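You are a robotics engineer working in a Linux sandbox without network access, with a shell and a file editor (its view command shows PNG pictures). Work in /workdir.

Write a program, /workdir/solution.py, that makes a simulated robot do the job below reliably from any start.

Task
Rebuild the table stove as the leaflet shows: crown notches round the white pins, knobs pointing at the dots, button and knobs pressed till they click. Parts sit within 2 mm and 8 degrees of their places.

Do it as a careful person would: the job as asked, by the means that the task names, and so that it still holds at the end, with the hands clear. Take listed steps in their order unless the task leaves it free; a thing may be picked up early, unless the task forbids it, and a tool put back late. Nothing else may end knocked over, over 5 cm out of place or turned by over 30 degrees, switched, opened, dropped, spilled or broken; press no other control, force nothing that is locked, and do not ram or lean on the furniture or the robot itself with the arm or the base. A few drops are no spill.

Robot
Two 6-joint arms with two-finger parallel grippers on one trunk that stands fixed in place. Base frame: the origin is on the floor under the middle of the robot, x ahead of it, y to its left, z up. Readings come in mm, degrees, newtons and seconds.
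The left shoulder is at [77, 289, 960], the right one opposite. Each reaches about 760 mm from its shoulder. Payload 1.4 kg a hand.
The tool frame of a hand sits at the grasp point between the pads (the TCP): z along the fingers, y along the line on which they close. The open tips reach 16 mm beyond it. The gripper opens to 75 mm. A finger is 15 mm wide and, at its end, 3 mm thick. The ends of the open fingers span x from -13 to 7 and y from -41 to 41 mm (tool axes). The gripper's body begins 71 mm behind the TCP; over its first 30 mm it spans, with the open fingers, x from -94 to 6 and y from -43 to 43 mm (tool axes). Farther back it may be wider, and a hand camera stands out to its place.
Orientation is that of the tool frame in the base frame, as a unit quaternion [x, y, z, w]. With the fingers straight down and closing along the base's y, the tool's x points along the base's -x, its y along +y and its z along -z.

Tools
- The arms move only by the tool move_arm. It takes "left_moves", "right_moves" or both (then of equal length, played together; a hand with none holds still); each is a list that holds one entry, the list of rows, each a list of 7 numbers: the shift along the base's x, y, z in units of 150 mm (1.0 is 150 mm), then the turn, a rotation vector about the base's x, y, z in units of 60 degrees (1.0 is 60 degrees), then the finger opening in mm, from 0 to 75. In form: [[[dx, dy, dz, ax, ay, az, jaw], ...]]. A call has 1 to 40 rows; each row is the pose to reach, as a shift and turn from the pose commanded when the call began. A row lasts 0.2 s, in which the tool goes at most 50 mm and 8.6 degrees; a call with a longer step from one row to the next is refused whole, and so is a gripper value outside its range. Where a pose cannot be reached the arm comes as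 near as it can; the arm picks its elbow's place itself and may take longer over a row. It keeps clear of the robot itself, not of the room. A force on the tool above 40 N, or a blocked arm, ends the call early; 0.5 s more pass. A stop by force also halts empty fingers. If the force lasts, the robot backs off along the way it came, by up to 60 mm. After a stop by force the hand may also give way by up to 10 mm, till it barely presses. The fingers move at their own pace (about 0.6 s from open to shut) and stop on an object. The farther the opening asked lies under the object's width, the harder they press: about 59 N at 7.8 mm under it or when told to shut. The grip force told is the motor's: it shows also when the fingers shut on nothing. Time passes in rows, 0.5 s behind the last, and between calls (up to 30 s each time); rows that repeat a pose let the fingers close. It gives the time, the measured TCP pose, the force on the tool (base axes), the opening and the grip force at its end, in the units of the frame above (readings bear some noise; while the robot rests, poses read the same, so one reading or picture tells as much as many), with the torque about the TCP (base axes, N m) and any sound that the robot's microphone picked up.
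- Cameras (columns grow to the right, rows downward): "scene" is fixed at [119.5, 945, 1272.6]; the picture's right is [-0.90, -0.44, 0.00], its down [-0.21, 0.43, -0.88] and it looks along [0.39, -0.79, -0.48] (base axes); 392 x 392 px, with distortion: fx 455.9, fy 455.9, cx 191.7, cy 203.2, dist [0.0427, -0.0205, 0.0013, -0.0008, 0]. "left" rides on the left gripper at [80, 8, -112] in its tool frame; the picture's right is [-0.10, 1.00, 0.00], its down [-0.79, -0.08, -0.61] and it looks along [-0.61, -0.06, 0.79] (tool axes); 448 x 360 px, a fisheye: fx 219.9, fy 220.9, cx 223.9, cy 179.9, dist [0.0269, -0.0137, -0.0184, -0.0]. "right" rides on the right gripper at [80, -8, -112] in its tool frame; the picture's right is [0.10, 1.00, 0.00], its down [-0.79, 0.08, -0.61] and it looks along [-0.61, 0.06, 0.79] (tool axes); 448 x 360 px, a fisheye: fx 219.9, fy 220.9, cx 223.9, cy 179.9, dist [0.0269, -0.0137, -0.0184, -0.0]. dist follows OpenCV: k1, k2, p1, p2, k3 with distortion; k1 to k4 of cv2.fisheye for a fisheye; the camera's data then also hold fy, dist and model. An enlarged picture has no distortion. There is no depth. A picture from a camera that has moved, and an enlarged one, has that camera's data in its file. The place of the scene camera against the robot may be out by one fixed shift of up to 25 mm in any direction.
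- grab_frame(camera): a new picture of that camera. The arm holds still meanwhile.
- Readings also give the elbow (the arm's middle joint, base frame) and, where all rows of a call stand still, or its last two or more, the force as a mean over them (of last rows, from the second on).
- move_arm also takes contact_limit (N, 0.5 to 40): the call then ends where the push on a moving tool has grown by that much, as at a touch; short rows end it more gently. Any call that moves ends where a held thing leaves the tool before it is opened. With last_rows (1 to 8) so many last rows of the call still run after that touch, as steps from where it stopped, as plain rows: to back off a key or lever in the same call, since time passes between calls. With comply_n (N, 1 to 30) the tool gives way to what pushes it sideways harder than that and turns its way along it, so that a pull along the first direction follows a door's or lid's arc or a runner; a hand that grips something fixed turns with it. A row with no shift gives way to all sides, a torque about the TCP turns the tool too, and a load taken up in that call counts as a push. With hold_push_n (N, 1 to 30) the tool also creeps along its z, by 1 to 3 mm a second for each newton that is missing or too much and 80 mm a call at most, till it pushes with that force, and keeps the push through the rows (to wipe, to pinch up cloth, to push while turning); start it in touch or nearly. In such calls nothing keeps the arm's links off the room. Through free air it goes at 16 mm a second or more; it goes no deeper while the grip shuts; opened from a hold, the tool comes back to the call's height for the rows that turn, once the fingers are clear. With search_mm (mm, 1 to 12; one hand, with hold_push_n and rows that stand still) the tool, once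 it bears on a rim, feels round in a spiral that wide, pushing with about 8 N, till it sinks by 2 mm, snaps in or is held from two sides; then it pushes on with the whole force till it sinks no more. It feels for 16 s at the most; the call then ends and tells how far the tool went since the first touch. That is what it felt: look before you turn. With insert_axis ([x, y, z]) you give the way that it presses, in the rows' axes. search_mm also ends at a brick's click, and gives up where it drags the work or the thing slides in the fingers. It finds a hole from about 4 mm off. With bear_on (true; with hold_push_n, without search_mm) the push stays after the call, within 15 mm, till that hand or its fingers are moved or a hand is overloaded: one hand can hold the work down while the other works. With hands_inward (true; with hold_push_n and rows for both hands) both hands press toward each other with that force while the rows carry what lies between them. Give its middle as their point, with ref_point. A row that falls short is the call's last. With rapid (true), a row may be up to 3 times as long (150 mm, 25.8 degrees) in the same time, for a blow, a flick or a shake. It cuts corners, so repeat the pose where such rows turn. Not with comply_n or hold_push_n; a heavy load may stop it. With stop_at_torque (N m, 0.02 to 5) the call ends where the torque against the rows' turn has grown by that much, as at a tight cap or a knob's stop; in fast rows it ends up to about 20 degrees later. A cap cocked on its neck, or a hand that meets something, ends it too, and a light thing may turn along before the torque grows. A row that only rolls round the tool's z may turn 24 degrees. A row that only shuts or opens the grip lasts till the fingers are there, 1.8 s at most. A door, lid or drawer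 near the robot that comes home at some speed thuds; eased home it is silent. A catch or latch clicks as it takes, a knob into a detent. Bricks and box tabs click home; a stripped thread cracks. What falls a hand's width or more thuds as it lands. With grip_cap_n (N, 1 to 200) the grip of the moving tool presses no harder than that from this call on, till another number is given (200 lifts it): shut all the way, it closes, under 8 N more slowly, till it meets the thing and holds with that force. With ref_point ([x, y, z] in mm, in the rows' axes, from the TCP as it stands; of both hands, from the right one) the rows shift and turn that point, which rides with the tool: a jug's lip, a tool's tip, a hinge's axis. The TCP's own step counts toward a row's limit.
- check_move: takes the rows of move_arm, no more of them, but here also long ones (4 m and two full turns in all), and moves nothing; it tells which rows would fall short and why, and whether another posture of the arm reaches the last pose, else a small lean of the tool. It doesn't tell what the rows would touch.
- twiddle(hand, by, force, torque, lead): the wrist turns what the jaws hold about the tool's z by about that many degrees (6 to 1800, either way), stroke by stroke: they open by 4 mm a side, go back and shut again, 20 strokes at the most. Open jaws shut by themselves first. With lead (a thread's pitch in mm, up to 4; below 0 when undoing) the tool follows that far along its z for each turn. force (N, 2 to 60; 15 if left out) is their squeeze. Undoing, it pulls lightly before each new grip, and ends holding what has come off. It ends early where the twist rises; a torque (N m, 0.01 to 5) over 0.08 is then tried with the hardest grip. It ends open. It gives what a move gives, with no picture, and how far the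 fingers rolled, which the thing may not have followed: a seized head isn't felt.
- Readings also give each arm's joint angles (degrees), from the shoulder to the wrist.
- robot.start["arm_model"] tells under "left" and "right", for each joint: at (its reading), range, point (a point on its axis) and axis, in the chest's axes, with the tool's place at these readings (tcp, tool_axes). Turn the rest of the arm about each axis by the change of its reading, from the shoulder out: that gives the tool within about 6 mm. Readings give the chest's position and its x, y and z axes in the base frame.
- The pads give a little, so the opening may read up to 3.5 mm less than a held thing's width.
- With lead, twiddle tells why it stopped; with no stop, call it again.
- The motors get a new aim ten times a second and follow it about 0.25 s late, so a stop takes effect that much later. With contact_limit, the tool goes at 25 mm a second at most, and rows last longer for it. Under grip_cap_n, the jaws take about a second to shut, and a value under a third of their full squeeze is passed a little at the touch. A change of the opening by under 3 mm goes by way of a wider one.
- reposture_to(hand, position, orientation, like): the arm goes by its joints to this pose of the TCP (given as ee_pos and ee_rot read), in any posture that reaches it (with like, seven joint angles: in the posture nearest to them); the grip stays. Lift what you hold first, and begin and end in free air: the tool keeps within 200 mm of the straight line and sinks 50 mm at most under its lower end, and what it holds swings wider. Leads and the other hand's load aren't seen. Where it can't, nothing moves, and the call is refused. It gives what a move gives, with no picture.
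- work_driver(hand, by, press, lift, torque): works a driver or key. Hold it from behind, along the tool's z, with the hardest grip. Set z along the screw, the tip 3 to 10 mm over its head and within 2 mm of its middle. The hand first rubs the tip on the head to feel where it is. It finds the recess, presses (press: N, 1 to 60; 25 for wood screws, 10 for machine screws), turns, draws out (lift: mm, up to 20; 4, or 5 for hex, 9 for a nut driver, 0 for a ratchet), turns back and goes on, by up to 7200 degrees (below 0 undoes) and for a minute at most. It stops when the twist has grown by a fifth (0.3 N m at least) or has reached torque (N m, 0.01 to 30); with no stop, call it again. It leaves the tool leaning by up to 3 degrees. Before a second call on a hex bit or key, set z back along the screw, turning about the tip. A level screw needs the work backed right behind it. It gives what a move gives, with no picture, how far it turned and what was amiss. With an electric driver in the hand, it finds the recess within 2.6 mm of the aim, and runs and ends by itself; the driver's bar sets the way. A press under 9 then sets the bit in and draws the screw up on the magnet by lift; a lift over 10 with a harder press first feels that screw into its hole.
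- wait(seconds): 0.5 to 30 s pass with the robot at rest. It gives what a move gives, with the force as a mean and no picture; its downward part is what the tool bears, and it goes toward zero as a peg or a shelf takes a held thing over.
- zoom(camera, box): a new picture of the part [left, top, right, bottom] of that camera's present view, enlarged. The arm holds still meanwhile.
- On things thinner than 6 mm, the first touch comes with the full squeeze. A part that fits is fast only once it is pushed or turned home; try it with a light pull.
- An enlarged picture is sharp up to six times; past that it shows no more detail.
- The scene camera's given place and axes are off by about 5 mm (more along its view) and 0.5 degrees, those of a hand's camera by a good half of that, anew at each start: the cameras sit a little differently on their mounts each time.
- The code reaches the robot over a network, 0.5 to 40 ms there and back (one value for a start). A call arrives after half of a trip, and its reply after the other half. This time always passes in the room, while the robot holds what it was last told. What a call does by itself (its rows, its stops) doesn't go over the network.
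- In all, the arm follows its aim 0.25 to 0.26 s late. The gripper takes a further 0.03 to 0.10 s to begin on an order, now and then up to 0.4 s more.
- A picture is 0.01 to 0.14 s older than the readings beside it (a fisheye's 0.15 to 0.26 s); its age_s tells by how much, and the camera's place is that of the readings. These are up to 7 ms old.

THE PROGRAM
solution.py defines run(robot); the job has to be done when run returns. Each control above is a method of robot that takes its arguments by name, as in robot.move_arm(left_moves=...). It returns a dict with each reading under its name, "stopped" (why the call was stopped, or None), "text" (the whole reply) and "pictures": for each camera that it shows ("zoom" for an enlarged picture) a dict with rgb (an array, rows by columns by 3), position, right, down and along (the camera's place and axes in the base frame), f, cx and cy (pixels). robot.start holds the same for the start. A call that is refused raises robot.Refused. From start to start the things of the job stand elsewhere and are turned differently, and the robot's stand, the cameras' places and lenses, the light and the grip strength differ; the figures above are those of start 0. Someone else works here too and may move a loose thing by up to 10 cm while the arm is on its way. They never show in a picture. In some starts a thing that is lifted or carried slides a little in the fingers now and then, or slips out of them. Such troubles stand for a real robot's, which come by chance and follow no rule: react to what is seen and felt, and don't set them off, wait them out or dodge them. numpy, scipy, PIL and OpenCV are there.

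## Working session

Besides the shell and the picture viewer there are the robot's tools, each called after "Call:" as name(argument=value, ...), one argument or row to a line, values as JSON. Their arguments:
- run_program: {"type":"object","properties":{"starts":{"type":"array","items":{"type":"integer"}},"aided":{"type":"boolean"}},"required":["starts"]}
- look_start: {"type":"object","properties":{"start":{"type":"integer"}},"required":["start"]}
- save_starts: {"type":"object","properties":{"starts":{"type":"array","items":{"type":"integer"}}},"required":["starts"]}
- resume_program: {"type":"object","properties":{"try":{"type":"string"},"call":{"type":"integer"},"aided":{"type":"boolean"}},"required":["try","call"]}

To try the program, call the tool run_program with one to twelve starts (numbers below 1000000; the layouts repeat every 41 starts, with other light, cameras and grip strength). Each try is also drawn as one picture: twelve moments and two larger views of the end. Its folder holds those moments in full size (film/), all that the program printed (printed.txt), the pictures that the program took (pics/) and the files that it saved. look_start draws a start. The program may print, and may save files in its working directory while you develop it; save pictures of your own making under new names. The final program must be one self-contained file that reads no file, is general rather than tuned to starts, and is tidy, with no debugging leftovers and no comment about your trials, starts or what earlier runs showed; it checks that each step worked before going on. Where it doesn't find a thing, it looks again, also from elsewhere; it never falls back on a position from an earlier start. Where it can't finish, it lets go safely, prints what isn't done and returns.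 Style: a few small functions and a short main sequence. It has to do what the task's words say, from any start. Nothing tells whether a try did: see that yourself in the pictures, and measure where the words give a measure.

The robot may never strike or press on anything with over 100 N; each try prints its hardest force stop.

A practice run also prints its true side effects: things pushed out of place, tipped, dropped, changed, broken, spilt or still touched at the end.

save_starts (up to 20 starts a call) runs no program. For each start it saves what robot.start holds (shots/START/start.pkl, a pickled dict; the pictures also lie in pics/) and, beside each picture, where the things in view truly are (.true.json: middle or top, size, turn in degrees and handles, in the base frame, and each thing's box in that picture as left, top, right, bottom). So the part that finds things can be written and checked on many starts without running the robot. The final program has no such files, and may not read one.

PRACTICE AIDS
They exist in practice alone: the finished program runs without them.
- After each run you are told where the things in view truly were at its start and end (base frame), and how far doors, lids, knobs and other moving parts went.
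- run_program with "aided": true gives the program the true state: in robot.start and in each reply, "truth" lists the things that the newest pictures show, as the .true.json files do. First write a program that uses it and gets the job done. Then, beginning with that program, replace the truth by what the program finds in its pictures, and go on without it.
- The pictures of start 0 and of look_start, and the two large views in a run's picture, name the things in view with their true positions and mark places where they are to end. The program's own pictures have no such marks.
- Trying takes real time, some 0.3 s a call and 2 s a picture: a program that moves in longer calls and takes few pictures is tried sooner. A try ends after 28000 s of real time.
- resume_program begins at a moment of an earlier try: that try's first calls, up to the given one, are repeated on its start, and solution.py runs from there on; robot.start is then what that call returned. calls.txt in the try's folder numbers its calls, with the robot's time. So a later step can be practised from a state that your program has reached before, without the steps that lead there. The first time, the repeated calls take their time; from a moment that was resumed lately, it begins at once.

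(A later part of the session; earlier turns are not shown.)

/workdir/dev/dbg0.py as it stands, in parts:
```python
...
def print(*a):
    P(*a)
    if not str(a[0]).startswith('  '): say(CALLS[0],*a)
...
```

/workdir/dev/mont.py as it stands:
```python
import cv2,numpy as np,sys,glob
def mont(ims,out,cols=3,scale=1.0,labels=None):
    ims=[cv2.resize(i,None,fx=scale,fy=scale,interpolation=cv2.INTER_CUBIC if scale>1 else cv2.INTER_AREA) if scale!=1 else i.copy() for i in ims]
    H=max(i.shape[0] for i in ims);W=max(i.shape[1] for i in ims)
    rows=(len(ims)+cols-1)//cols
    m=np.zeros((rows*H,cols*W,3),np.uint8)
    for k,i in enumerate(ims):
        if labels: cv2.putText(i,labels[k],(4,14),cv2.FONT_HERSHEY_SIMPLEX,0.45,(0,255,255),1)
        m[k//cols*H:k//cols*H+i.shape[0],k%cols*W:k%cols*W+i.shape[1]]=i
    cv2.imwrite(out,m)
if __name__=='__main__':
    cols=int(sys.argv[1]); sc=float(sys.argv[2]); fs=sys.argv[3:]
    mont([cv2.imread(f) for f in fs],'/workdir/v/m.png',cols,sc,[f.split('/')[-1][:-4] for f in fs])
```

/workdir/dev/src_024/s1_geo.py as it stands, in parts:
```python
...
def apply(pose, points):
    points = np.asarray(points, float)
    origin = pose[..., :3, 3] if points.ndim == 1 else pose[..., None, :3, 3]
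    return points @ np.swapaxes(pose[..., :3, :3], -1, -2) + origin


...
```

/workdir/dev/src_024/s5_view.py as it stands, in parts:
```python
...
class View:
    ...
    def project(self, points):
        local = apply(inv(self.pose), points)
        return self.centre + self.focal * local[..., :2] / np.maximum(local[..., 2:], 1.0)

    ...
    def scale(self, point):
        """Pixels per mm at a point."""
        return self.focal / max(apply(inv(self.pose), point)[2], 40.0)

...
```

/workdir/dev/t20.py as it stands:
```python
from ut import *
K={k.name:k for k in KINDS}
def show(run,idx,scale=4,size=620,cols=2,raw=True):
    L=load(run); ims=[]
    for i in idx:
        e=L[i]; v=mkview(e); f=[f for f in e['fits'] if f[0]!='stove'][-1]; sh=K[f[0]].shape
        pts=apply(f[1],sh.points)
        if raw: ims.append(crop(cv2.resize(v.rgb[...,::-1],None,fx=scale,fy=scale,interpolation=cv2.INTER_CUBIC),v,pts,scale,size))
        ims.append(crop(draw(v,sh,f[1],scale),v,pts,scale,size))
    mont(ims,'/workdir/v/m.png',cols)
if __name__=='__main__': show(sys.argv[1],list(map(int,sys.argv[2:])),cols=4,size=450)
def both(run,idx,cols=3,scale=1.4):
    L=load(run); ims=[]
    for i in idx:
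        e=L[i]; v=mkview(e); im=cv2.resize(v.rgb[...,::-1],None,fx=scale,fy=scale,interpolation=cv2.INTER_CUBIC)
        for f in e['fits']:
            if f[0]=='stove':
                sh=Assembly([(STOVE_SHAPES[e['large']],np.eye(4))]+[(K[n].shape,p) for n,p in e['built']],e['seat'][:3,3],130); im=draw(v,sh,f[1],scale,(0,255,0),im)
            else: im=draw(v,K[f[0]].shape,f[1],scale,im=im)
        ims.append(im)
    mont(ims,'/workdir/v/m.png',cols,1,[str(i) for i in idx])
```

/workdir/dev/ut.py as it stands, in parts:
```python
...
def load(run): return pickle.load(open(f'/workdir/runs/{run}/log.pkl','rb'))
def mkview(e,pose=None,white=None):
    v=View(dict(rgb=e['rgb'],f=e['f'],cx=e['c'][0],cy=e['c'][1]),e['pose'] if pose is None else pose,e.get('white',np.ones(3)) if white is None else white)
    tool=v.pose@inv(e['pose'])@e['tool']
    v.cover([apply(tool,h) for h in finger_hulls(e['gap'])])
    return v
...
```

View /workdir/v/m.png

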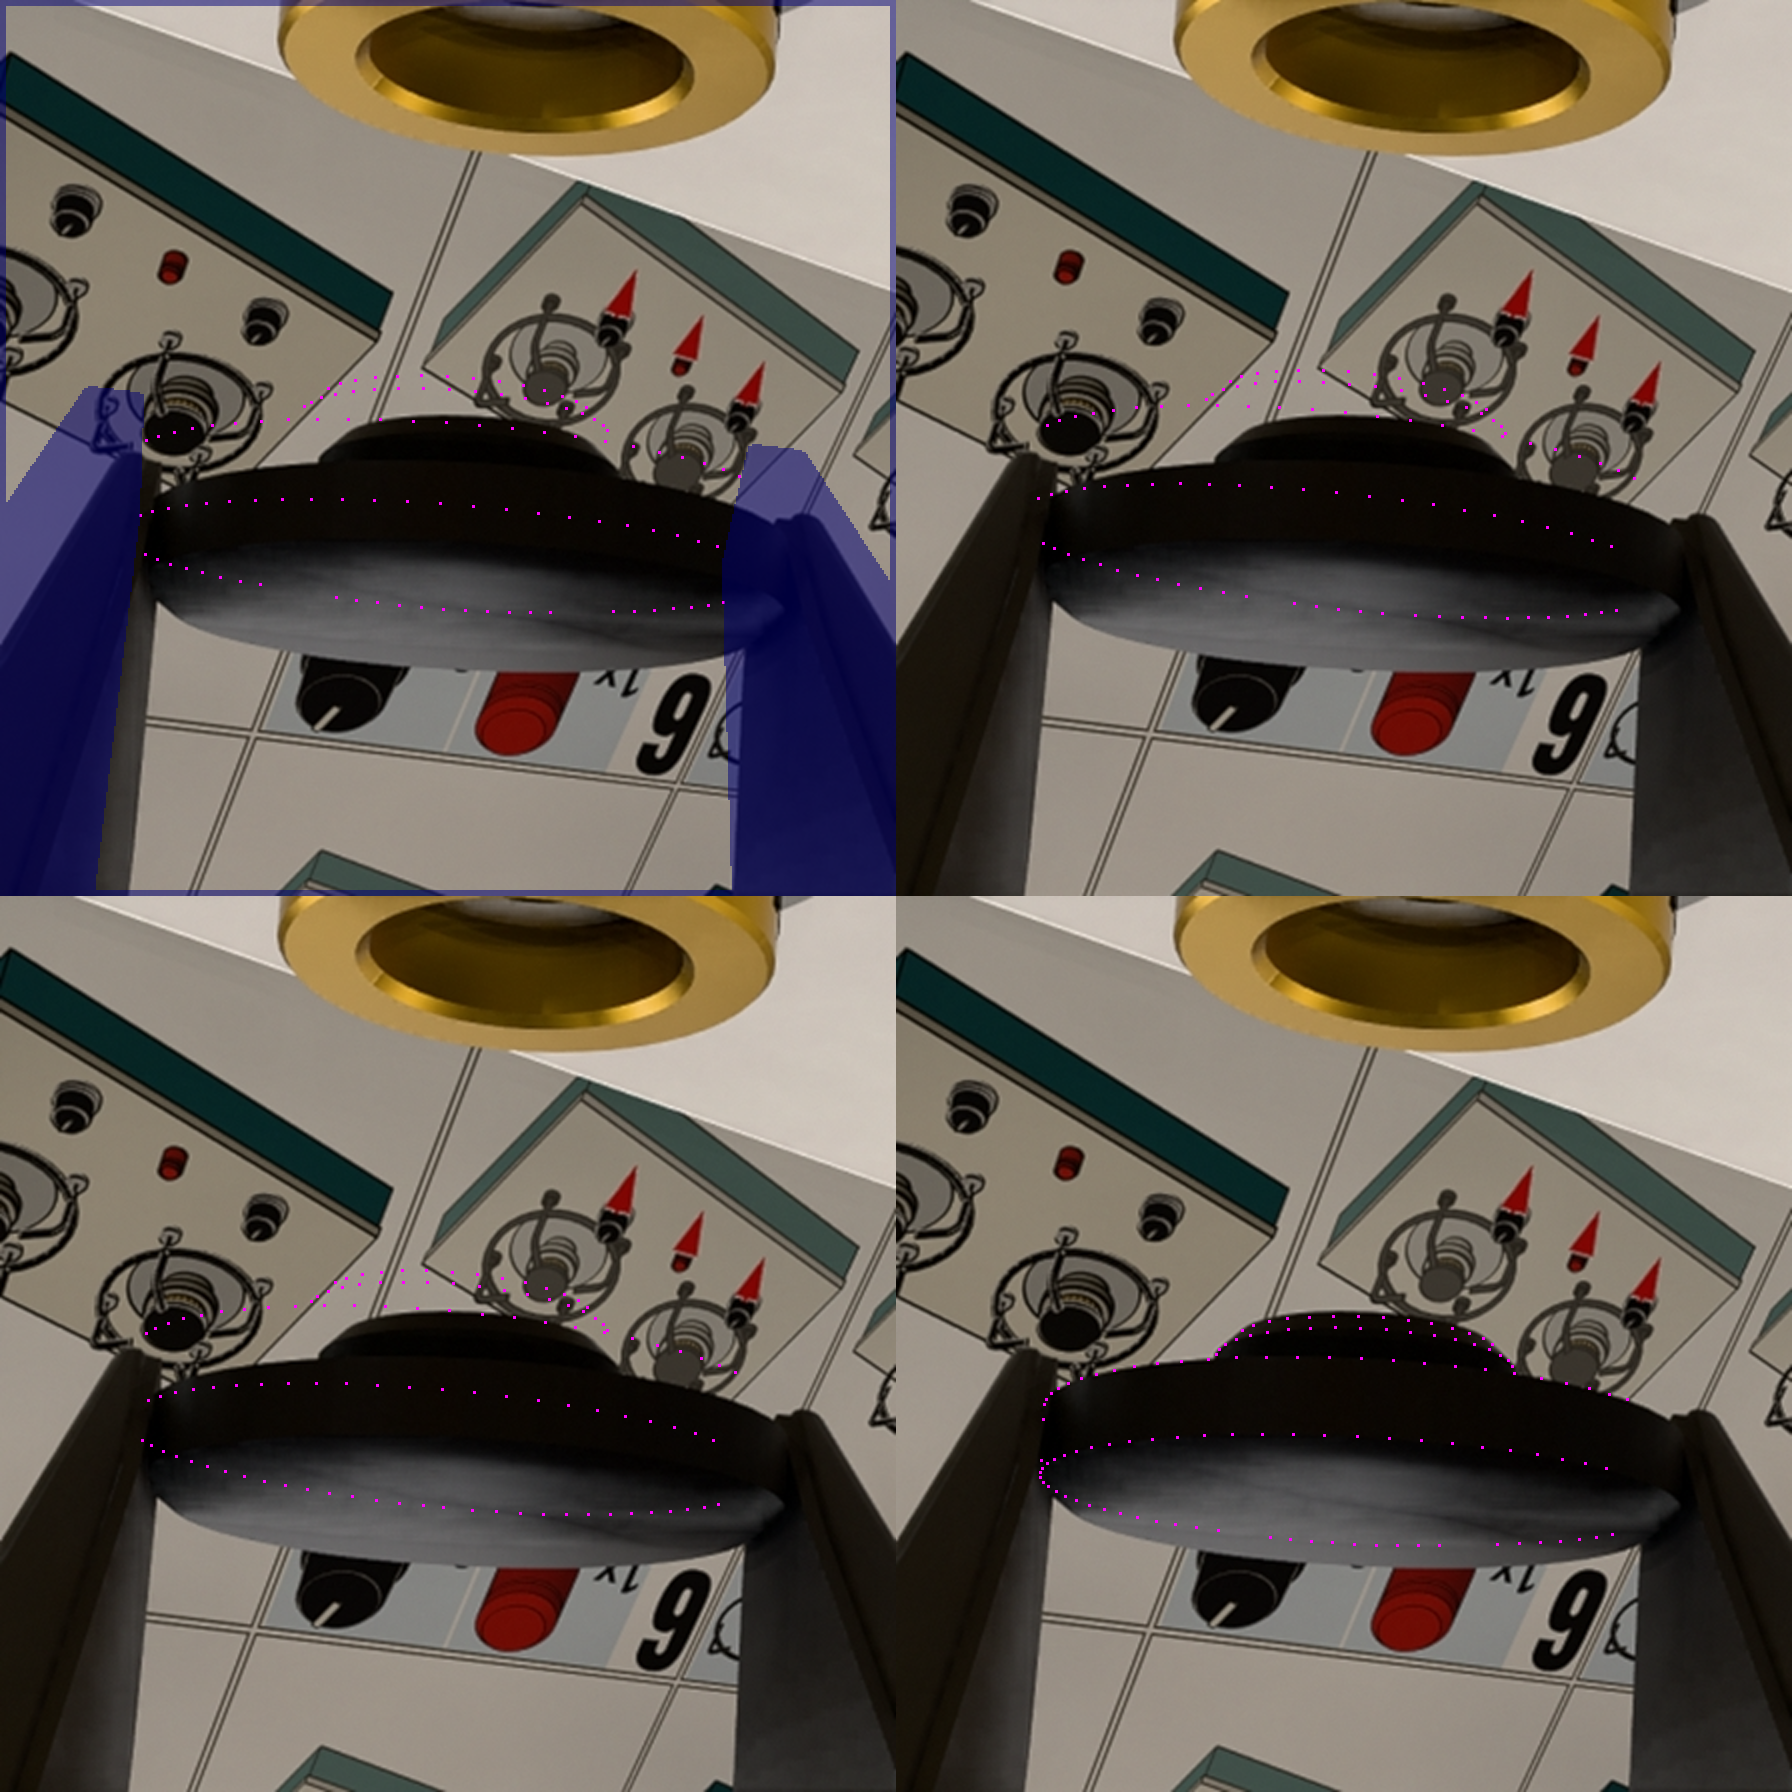

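```bash
cd /workdir/dev; cat > t52.py <<'E'
from t20 import *
ims=[];names=[]
for s in (0,19,14,30,15,8,22,11,13,17,20,23):
    L=load(f'024_start{s}')
    for side in ('left','right'):
        c=[e for e in L if e['kind']=='look' and e['side']==side and e['tag']=='measure_held' and e['fits'] and 'ring' in e['fits'][0][0]] or [e for e in L if e['kind']=='look' and e['side']==side and e['tag']=='measure_held' and e['fits'] and 'support' not in e['fits'][0][0]]
        e=c[0]; v=mkview(e); g=e['gap']/2
        im=cv2.resize((255*(v.rgb[...,::-1]/255.)**.6).astype(np.uint8),None,fx=1,fy=1)
        for sd in (1,-1):
            line=v.project(apply(e['tool'],[(7,sd*g,-10),(7,sd*g,16),(7,sd*(g+3),16),(-1,sd*(g+3),16)]))
            cv2.polylines(im,[np.round(line*16).astype(np.int32)],False,(0,255,0),1,cv2.LINE_AA,4)
        y=int(v.project(apply(e['tool'],[7,0,14]))[1]); im=im[max(y-60,0):max(y-60,0)+130]
        ims.append(im); names.append(f"{s}{side[0]} {v.scale(e['tool'][:3,3]):.1f}")
mont(ims,'/workdir/v/m.png',4,1,names)
E
python t52.py
```

```text
(no output)
```

View /workdir/v/m.png

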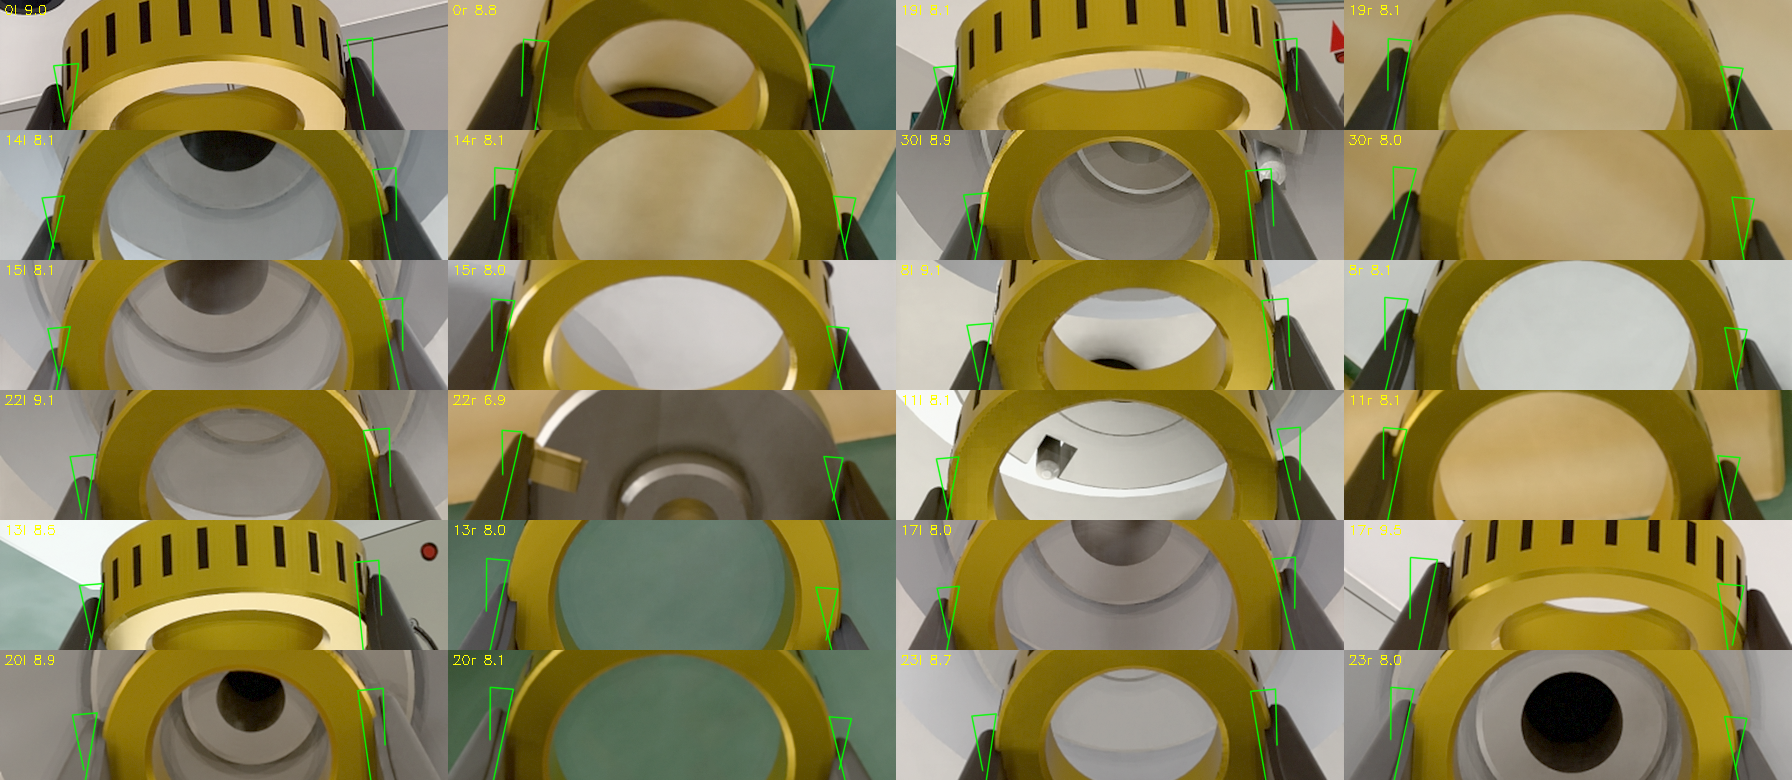

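```bash
cd /workdir/dev; cat > t53.py <<'E'
from ut import *
from collections import defaultdict
D=defaultdict(list); G=defaultdict(list)
for s in (0,19,14,30,8,22,11,17,20,23):
    M=pickle.load(open(f'/workdir/runs/024_start{s}/moves.pkl','rb'))
    for a,m in zip(M,M[1:]):
        lag=(m['aim']-m['reading'])[:3,3]; D[tuple(m['stack'][-3:])].append(norm(lag))
        if a['side']==m['side']: G[tuple(m['stack'][-3:])].append(norm(lag-(a['aim']-a['reading'])[:3,3]))
for k,v in D.items(): print(k,len(v),np.percentile(v,[50,90,99,100]).round(1),'growth',np.percentile(G[k] or [0],[50,90,99,100]).round(1))
E
python t53.py; cd ..; grep -h "insert" runs/024_start{0,19,14,30,8,22,11,17,20,23}/all.txt | awk '{print $4,$6}' | sort | uniq -c;  grep -h "seated" runs/024_start{0,19,14,30,8,22,11,17,20,23}/all.txt | sed 's/.*\[//; s/\]//' | python -c "
import sys,numpy as np; a=np.loadtxt(sys.stdin); print(np.percentile(a,[50,90,100],axis=0))"
```

```text
('run', 'study_stove', 'travel') 227 [1.1 2.  2.6 3.1] growth [1.3 2.4 3.4 3.5]
('study_stove', 'park', 'travel') 21 [1.3 2.6 3.  3.1] growth [1.7 4.3 5.2 5.4]
('survey', 'scan', 'travel') 206 [1.4 2.5 3.6 4. ] growth [1.9 3.7 4.8 5.3]
('use', 'park', 'travel') 165 [1.4 2.6 3.9 4.9] growth [1.9 3.5 5.3 6.1]
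('inspect', 'close_up', 'travel') 124 [1.3 2.6 3.7 4.1] growth [2.  3.2 5.  5.6]
('move', 'approach', 'travel') 193 [1.7 3.  4.1 4.5] growth [2.3 3.7 4.8 4.9]
('approach', 'lower', 'slide') 784 [1.3 2.1 2.8 3.5] growth [1.2 2.5 3.6 5.2]
('pick', 'lower', 'slide') 378 [1.3 2.3 3.1 4.3] growth [1.2 2.2 3.8 4.1]
('move', 'pick', 'set_jaw') 151 [1.2 2.  3.1 4. ] growth [0.5 1.4 2.1 2.4]
('move', 'pick', 'slide') 150 [2.2 4.  6.3 8.6] growth [2.5 4.7 7.5 8.9]
('move', 'carry', 'travel') 183 [1.7 3.5 6.4 6.5] growth [2.1 4.  6.4 7. ]
('aim', 'settle', 'slide') 635 [1.8 3.8 6.4 7.8] growth [1.1 2.3 3.7 4.9]
('fit_part', 'insert', 'slide') 166 [ 3.1  8.3 10.8 11.4] growth [ 3.4 10.2 11.9 12.1]
('move', 'fit_part', 'press') 159 [2.3 5.3 6.7 6.7] growth [2.  3.7 5.  5.2]
('fit_part', 'let_go', 'set_jaw') 110 [1.4 2.6 3.8 3.8] growth [0.9 1.9 3.7 3.9]
('fit_part', 'let_go', 'slide') 110 [1.6 2.9 3.5 4.1] growth [2.  3.6 5.2 5.4]
('set_down', 'settle', 'slide') 104 [1.8 3.  3.8 4. ] growth [1.3 2.5 3.8 4.3]
('move', 'set_down', 'slide') 40 [2.6 4.5 5.5 5.6] growth [3.4 4.4 6.3 6.6]
('move', 'let_go', 'set_jaw') 45 [2.  4.8 6.5 6.8] growth [1.1 2.4 3.4 3.5]
('move', 'let_go', 'slide') 45 [1.5 2.7 4.  4.2] growth [3.2 6.2 6.7 6.7]
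('move', 'fit_part', 'insert') 56 [2.5 4.2 4.8 4.8] growth [ 8.9 13.  14.  14.2]
('insert', 'settle', 'slide') 151 [2.  3.4 4.8 5.2] growth [1.1 2.4 3.4 4.1]
('move', 'fit_part', 'slide') 1 [3. 3. 3. 3.] growth [0.6 0.6 0.6 0.6]
('look_again', 'scan', 'travel') 8 [1.2 2.  2.  2.1] growth [1.9 2.7 2.7 2.7]
      1 False 66
    100 True 1
      1 True 10
      1 True 15
      1 True 16
      3 True 20
      1 True 21
      1 True 26
      1 True 53
      1 True 6
[[0.04  0.01  0.24  0.1   0.38 ]
 [0.111 0.061 0.461 0.371 0.5  ]
 [0.3   0.24  0.83  0.9   0.63 ]]
```

```bash
cd /workdir; for s in 0 19 14 30 8 22 11 17 20 23; do awk -v s=$s '/LEG/{leg=$0} /measure_held/{h=$5; hv=$3} /stove 0/{st=$5} /insert/{ if($6>1){print s, hv, "held",h,"stove",st, substr(leg,15,60), $4,$5,$6,$7,$8,$9,$10}}' runs/024_start$s/all.txt; done
```

```text
0 v90 held 0.86 stove 0.86 seat large flame ring left cost 1.6 tilt 25 off 0 [480.   0. True calls 10 [ 0. 1. -1.3]
0 v99 held 0.35 stove 0.63 seat small cap right cost 20.5 tilt 52 off 5 [ 747. -171.  7 True calls 53 [-2.7 -1.8 -0.7] F
19 v62 held 0.85 stove 0.73 seat small crown right cost 6.3 tilt 40 off 0 [ 674. -318.   True calls 20 [-2.1 0.3 5.4] F
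19 v106 held 0.34 stove 0.69 seat small cap right cost 17.3 tilt 52 off 5 [ 744. -182.  7 False calls 66 [1.9 0.7 8.7] F
19 v110 held 0.29 stove 0.69 seat small cap right cost 17.3 tilt 52 off 5 [ 744. -182.  7 True calls 16 [-0.8 1. 0.5] F
14 v82 held 0.86 stove 0.88 seat large flame ring left cost 0.3 tilt 5 off 0 [301. -79.  True calls 21 [-1.4 -1. -0.5] F
22 v91 held 0.71 stove 0.60 seat small cap right cost 5.7 tilt 35 off 0 [ 596. -128.  73 True calls 6 [ 1. -0.6 -1.1]
11 v165 held 0.73 stove 0.58 seat knob left cost 0.3 tilt 5 off 0 [328. -62. 747.] -> [33 True calls 15 [-1. 1.2 2.1] F
17 v149 held 0.63 stove 0.54 seat button right cost 1.8 tilt 25 off 0 [ 374. -300.  746.] True calls 26 [-0.5 -2.6 0.6] F
20 v139 held 0.62 stove 0.54 seat knob right cost 0.9 tilt 10 off 0 [ 447. -183.  750.] - True calls 20 [-1.2 -0.2 6.1] F
23 v86 held 0.87 stove 0.84 seat large flame ring right cost 1.1 tilt 20 off 0 [ 393. -3 True calls 20 [-0.8 -1.1 -0.8] F
```

```bash
cd /workdir/dev; cat > t50.py <<'E'
from t20 import *
both('024_start15',[123,138,139,144,191,193],3,1.2)
E
python t50.py
```

```text
(no output)
```

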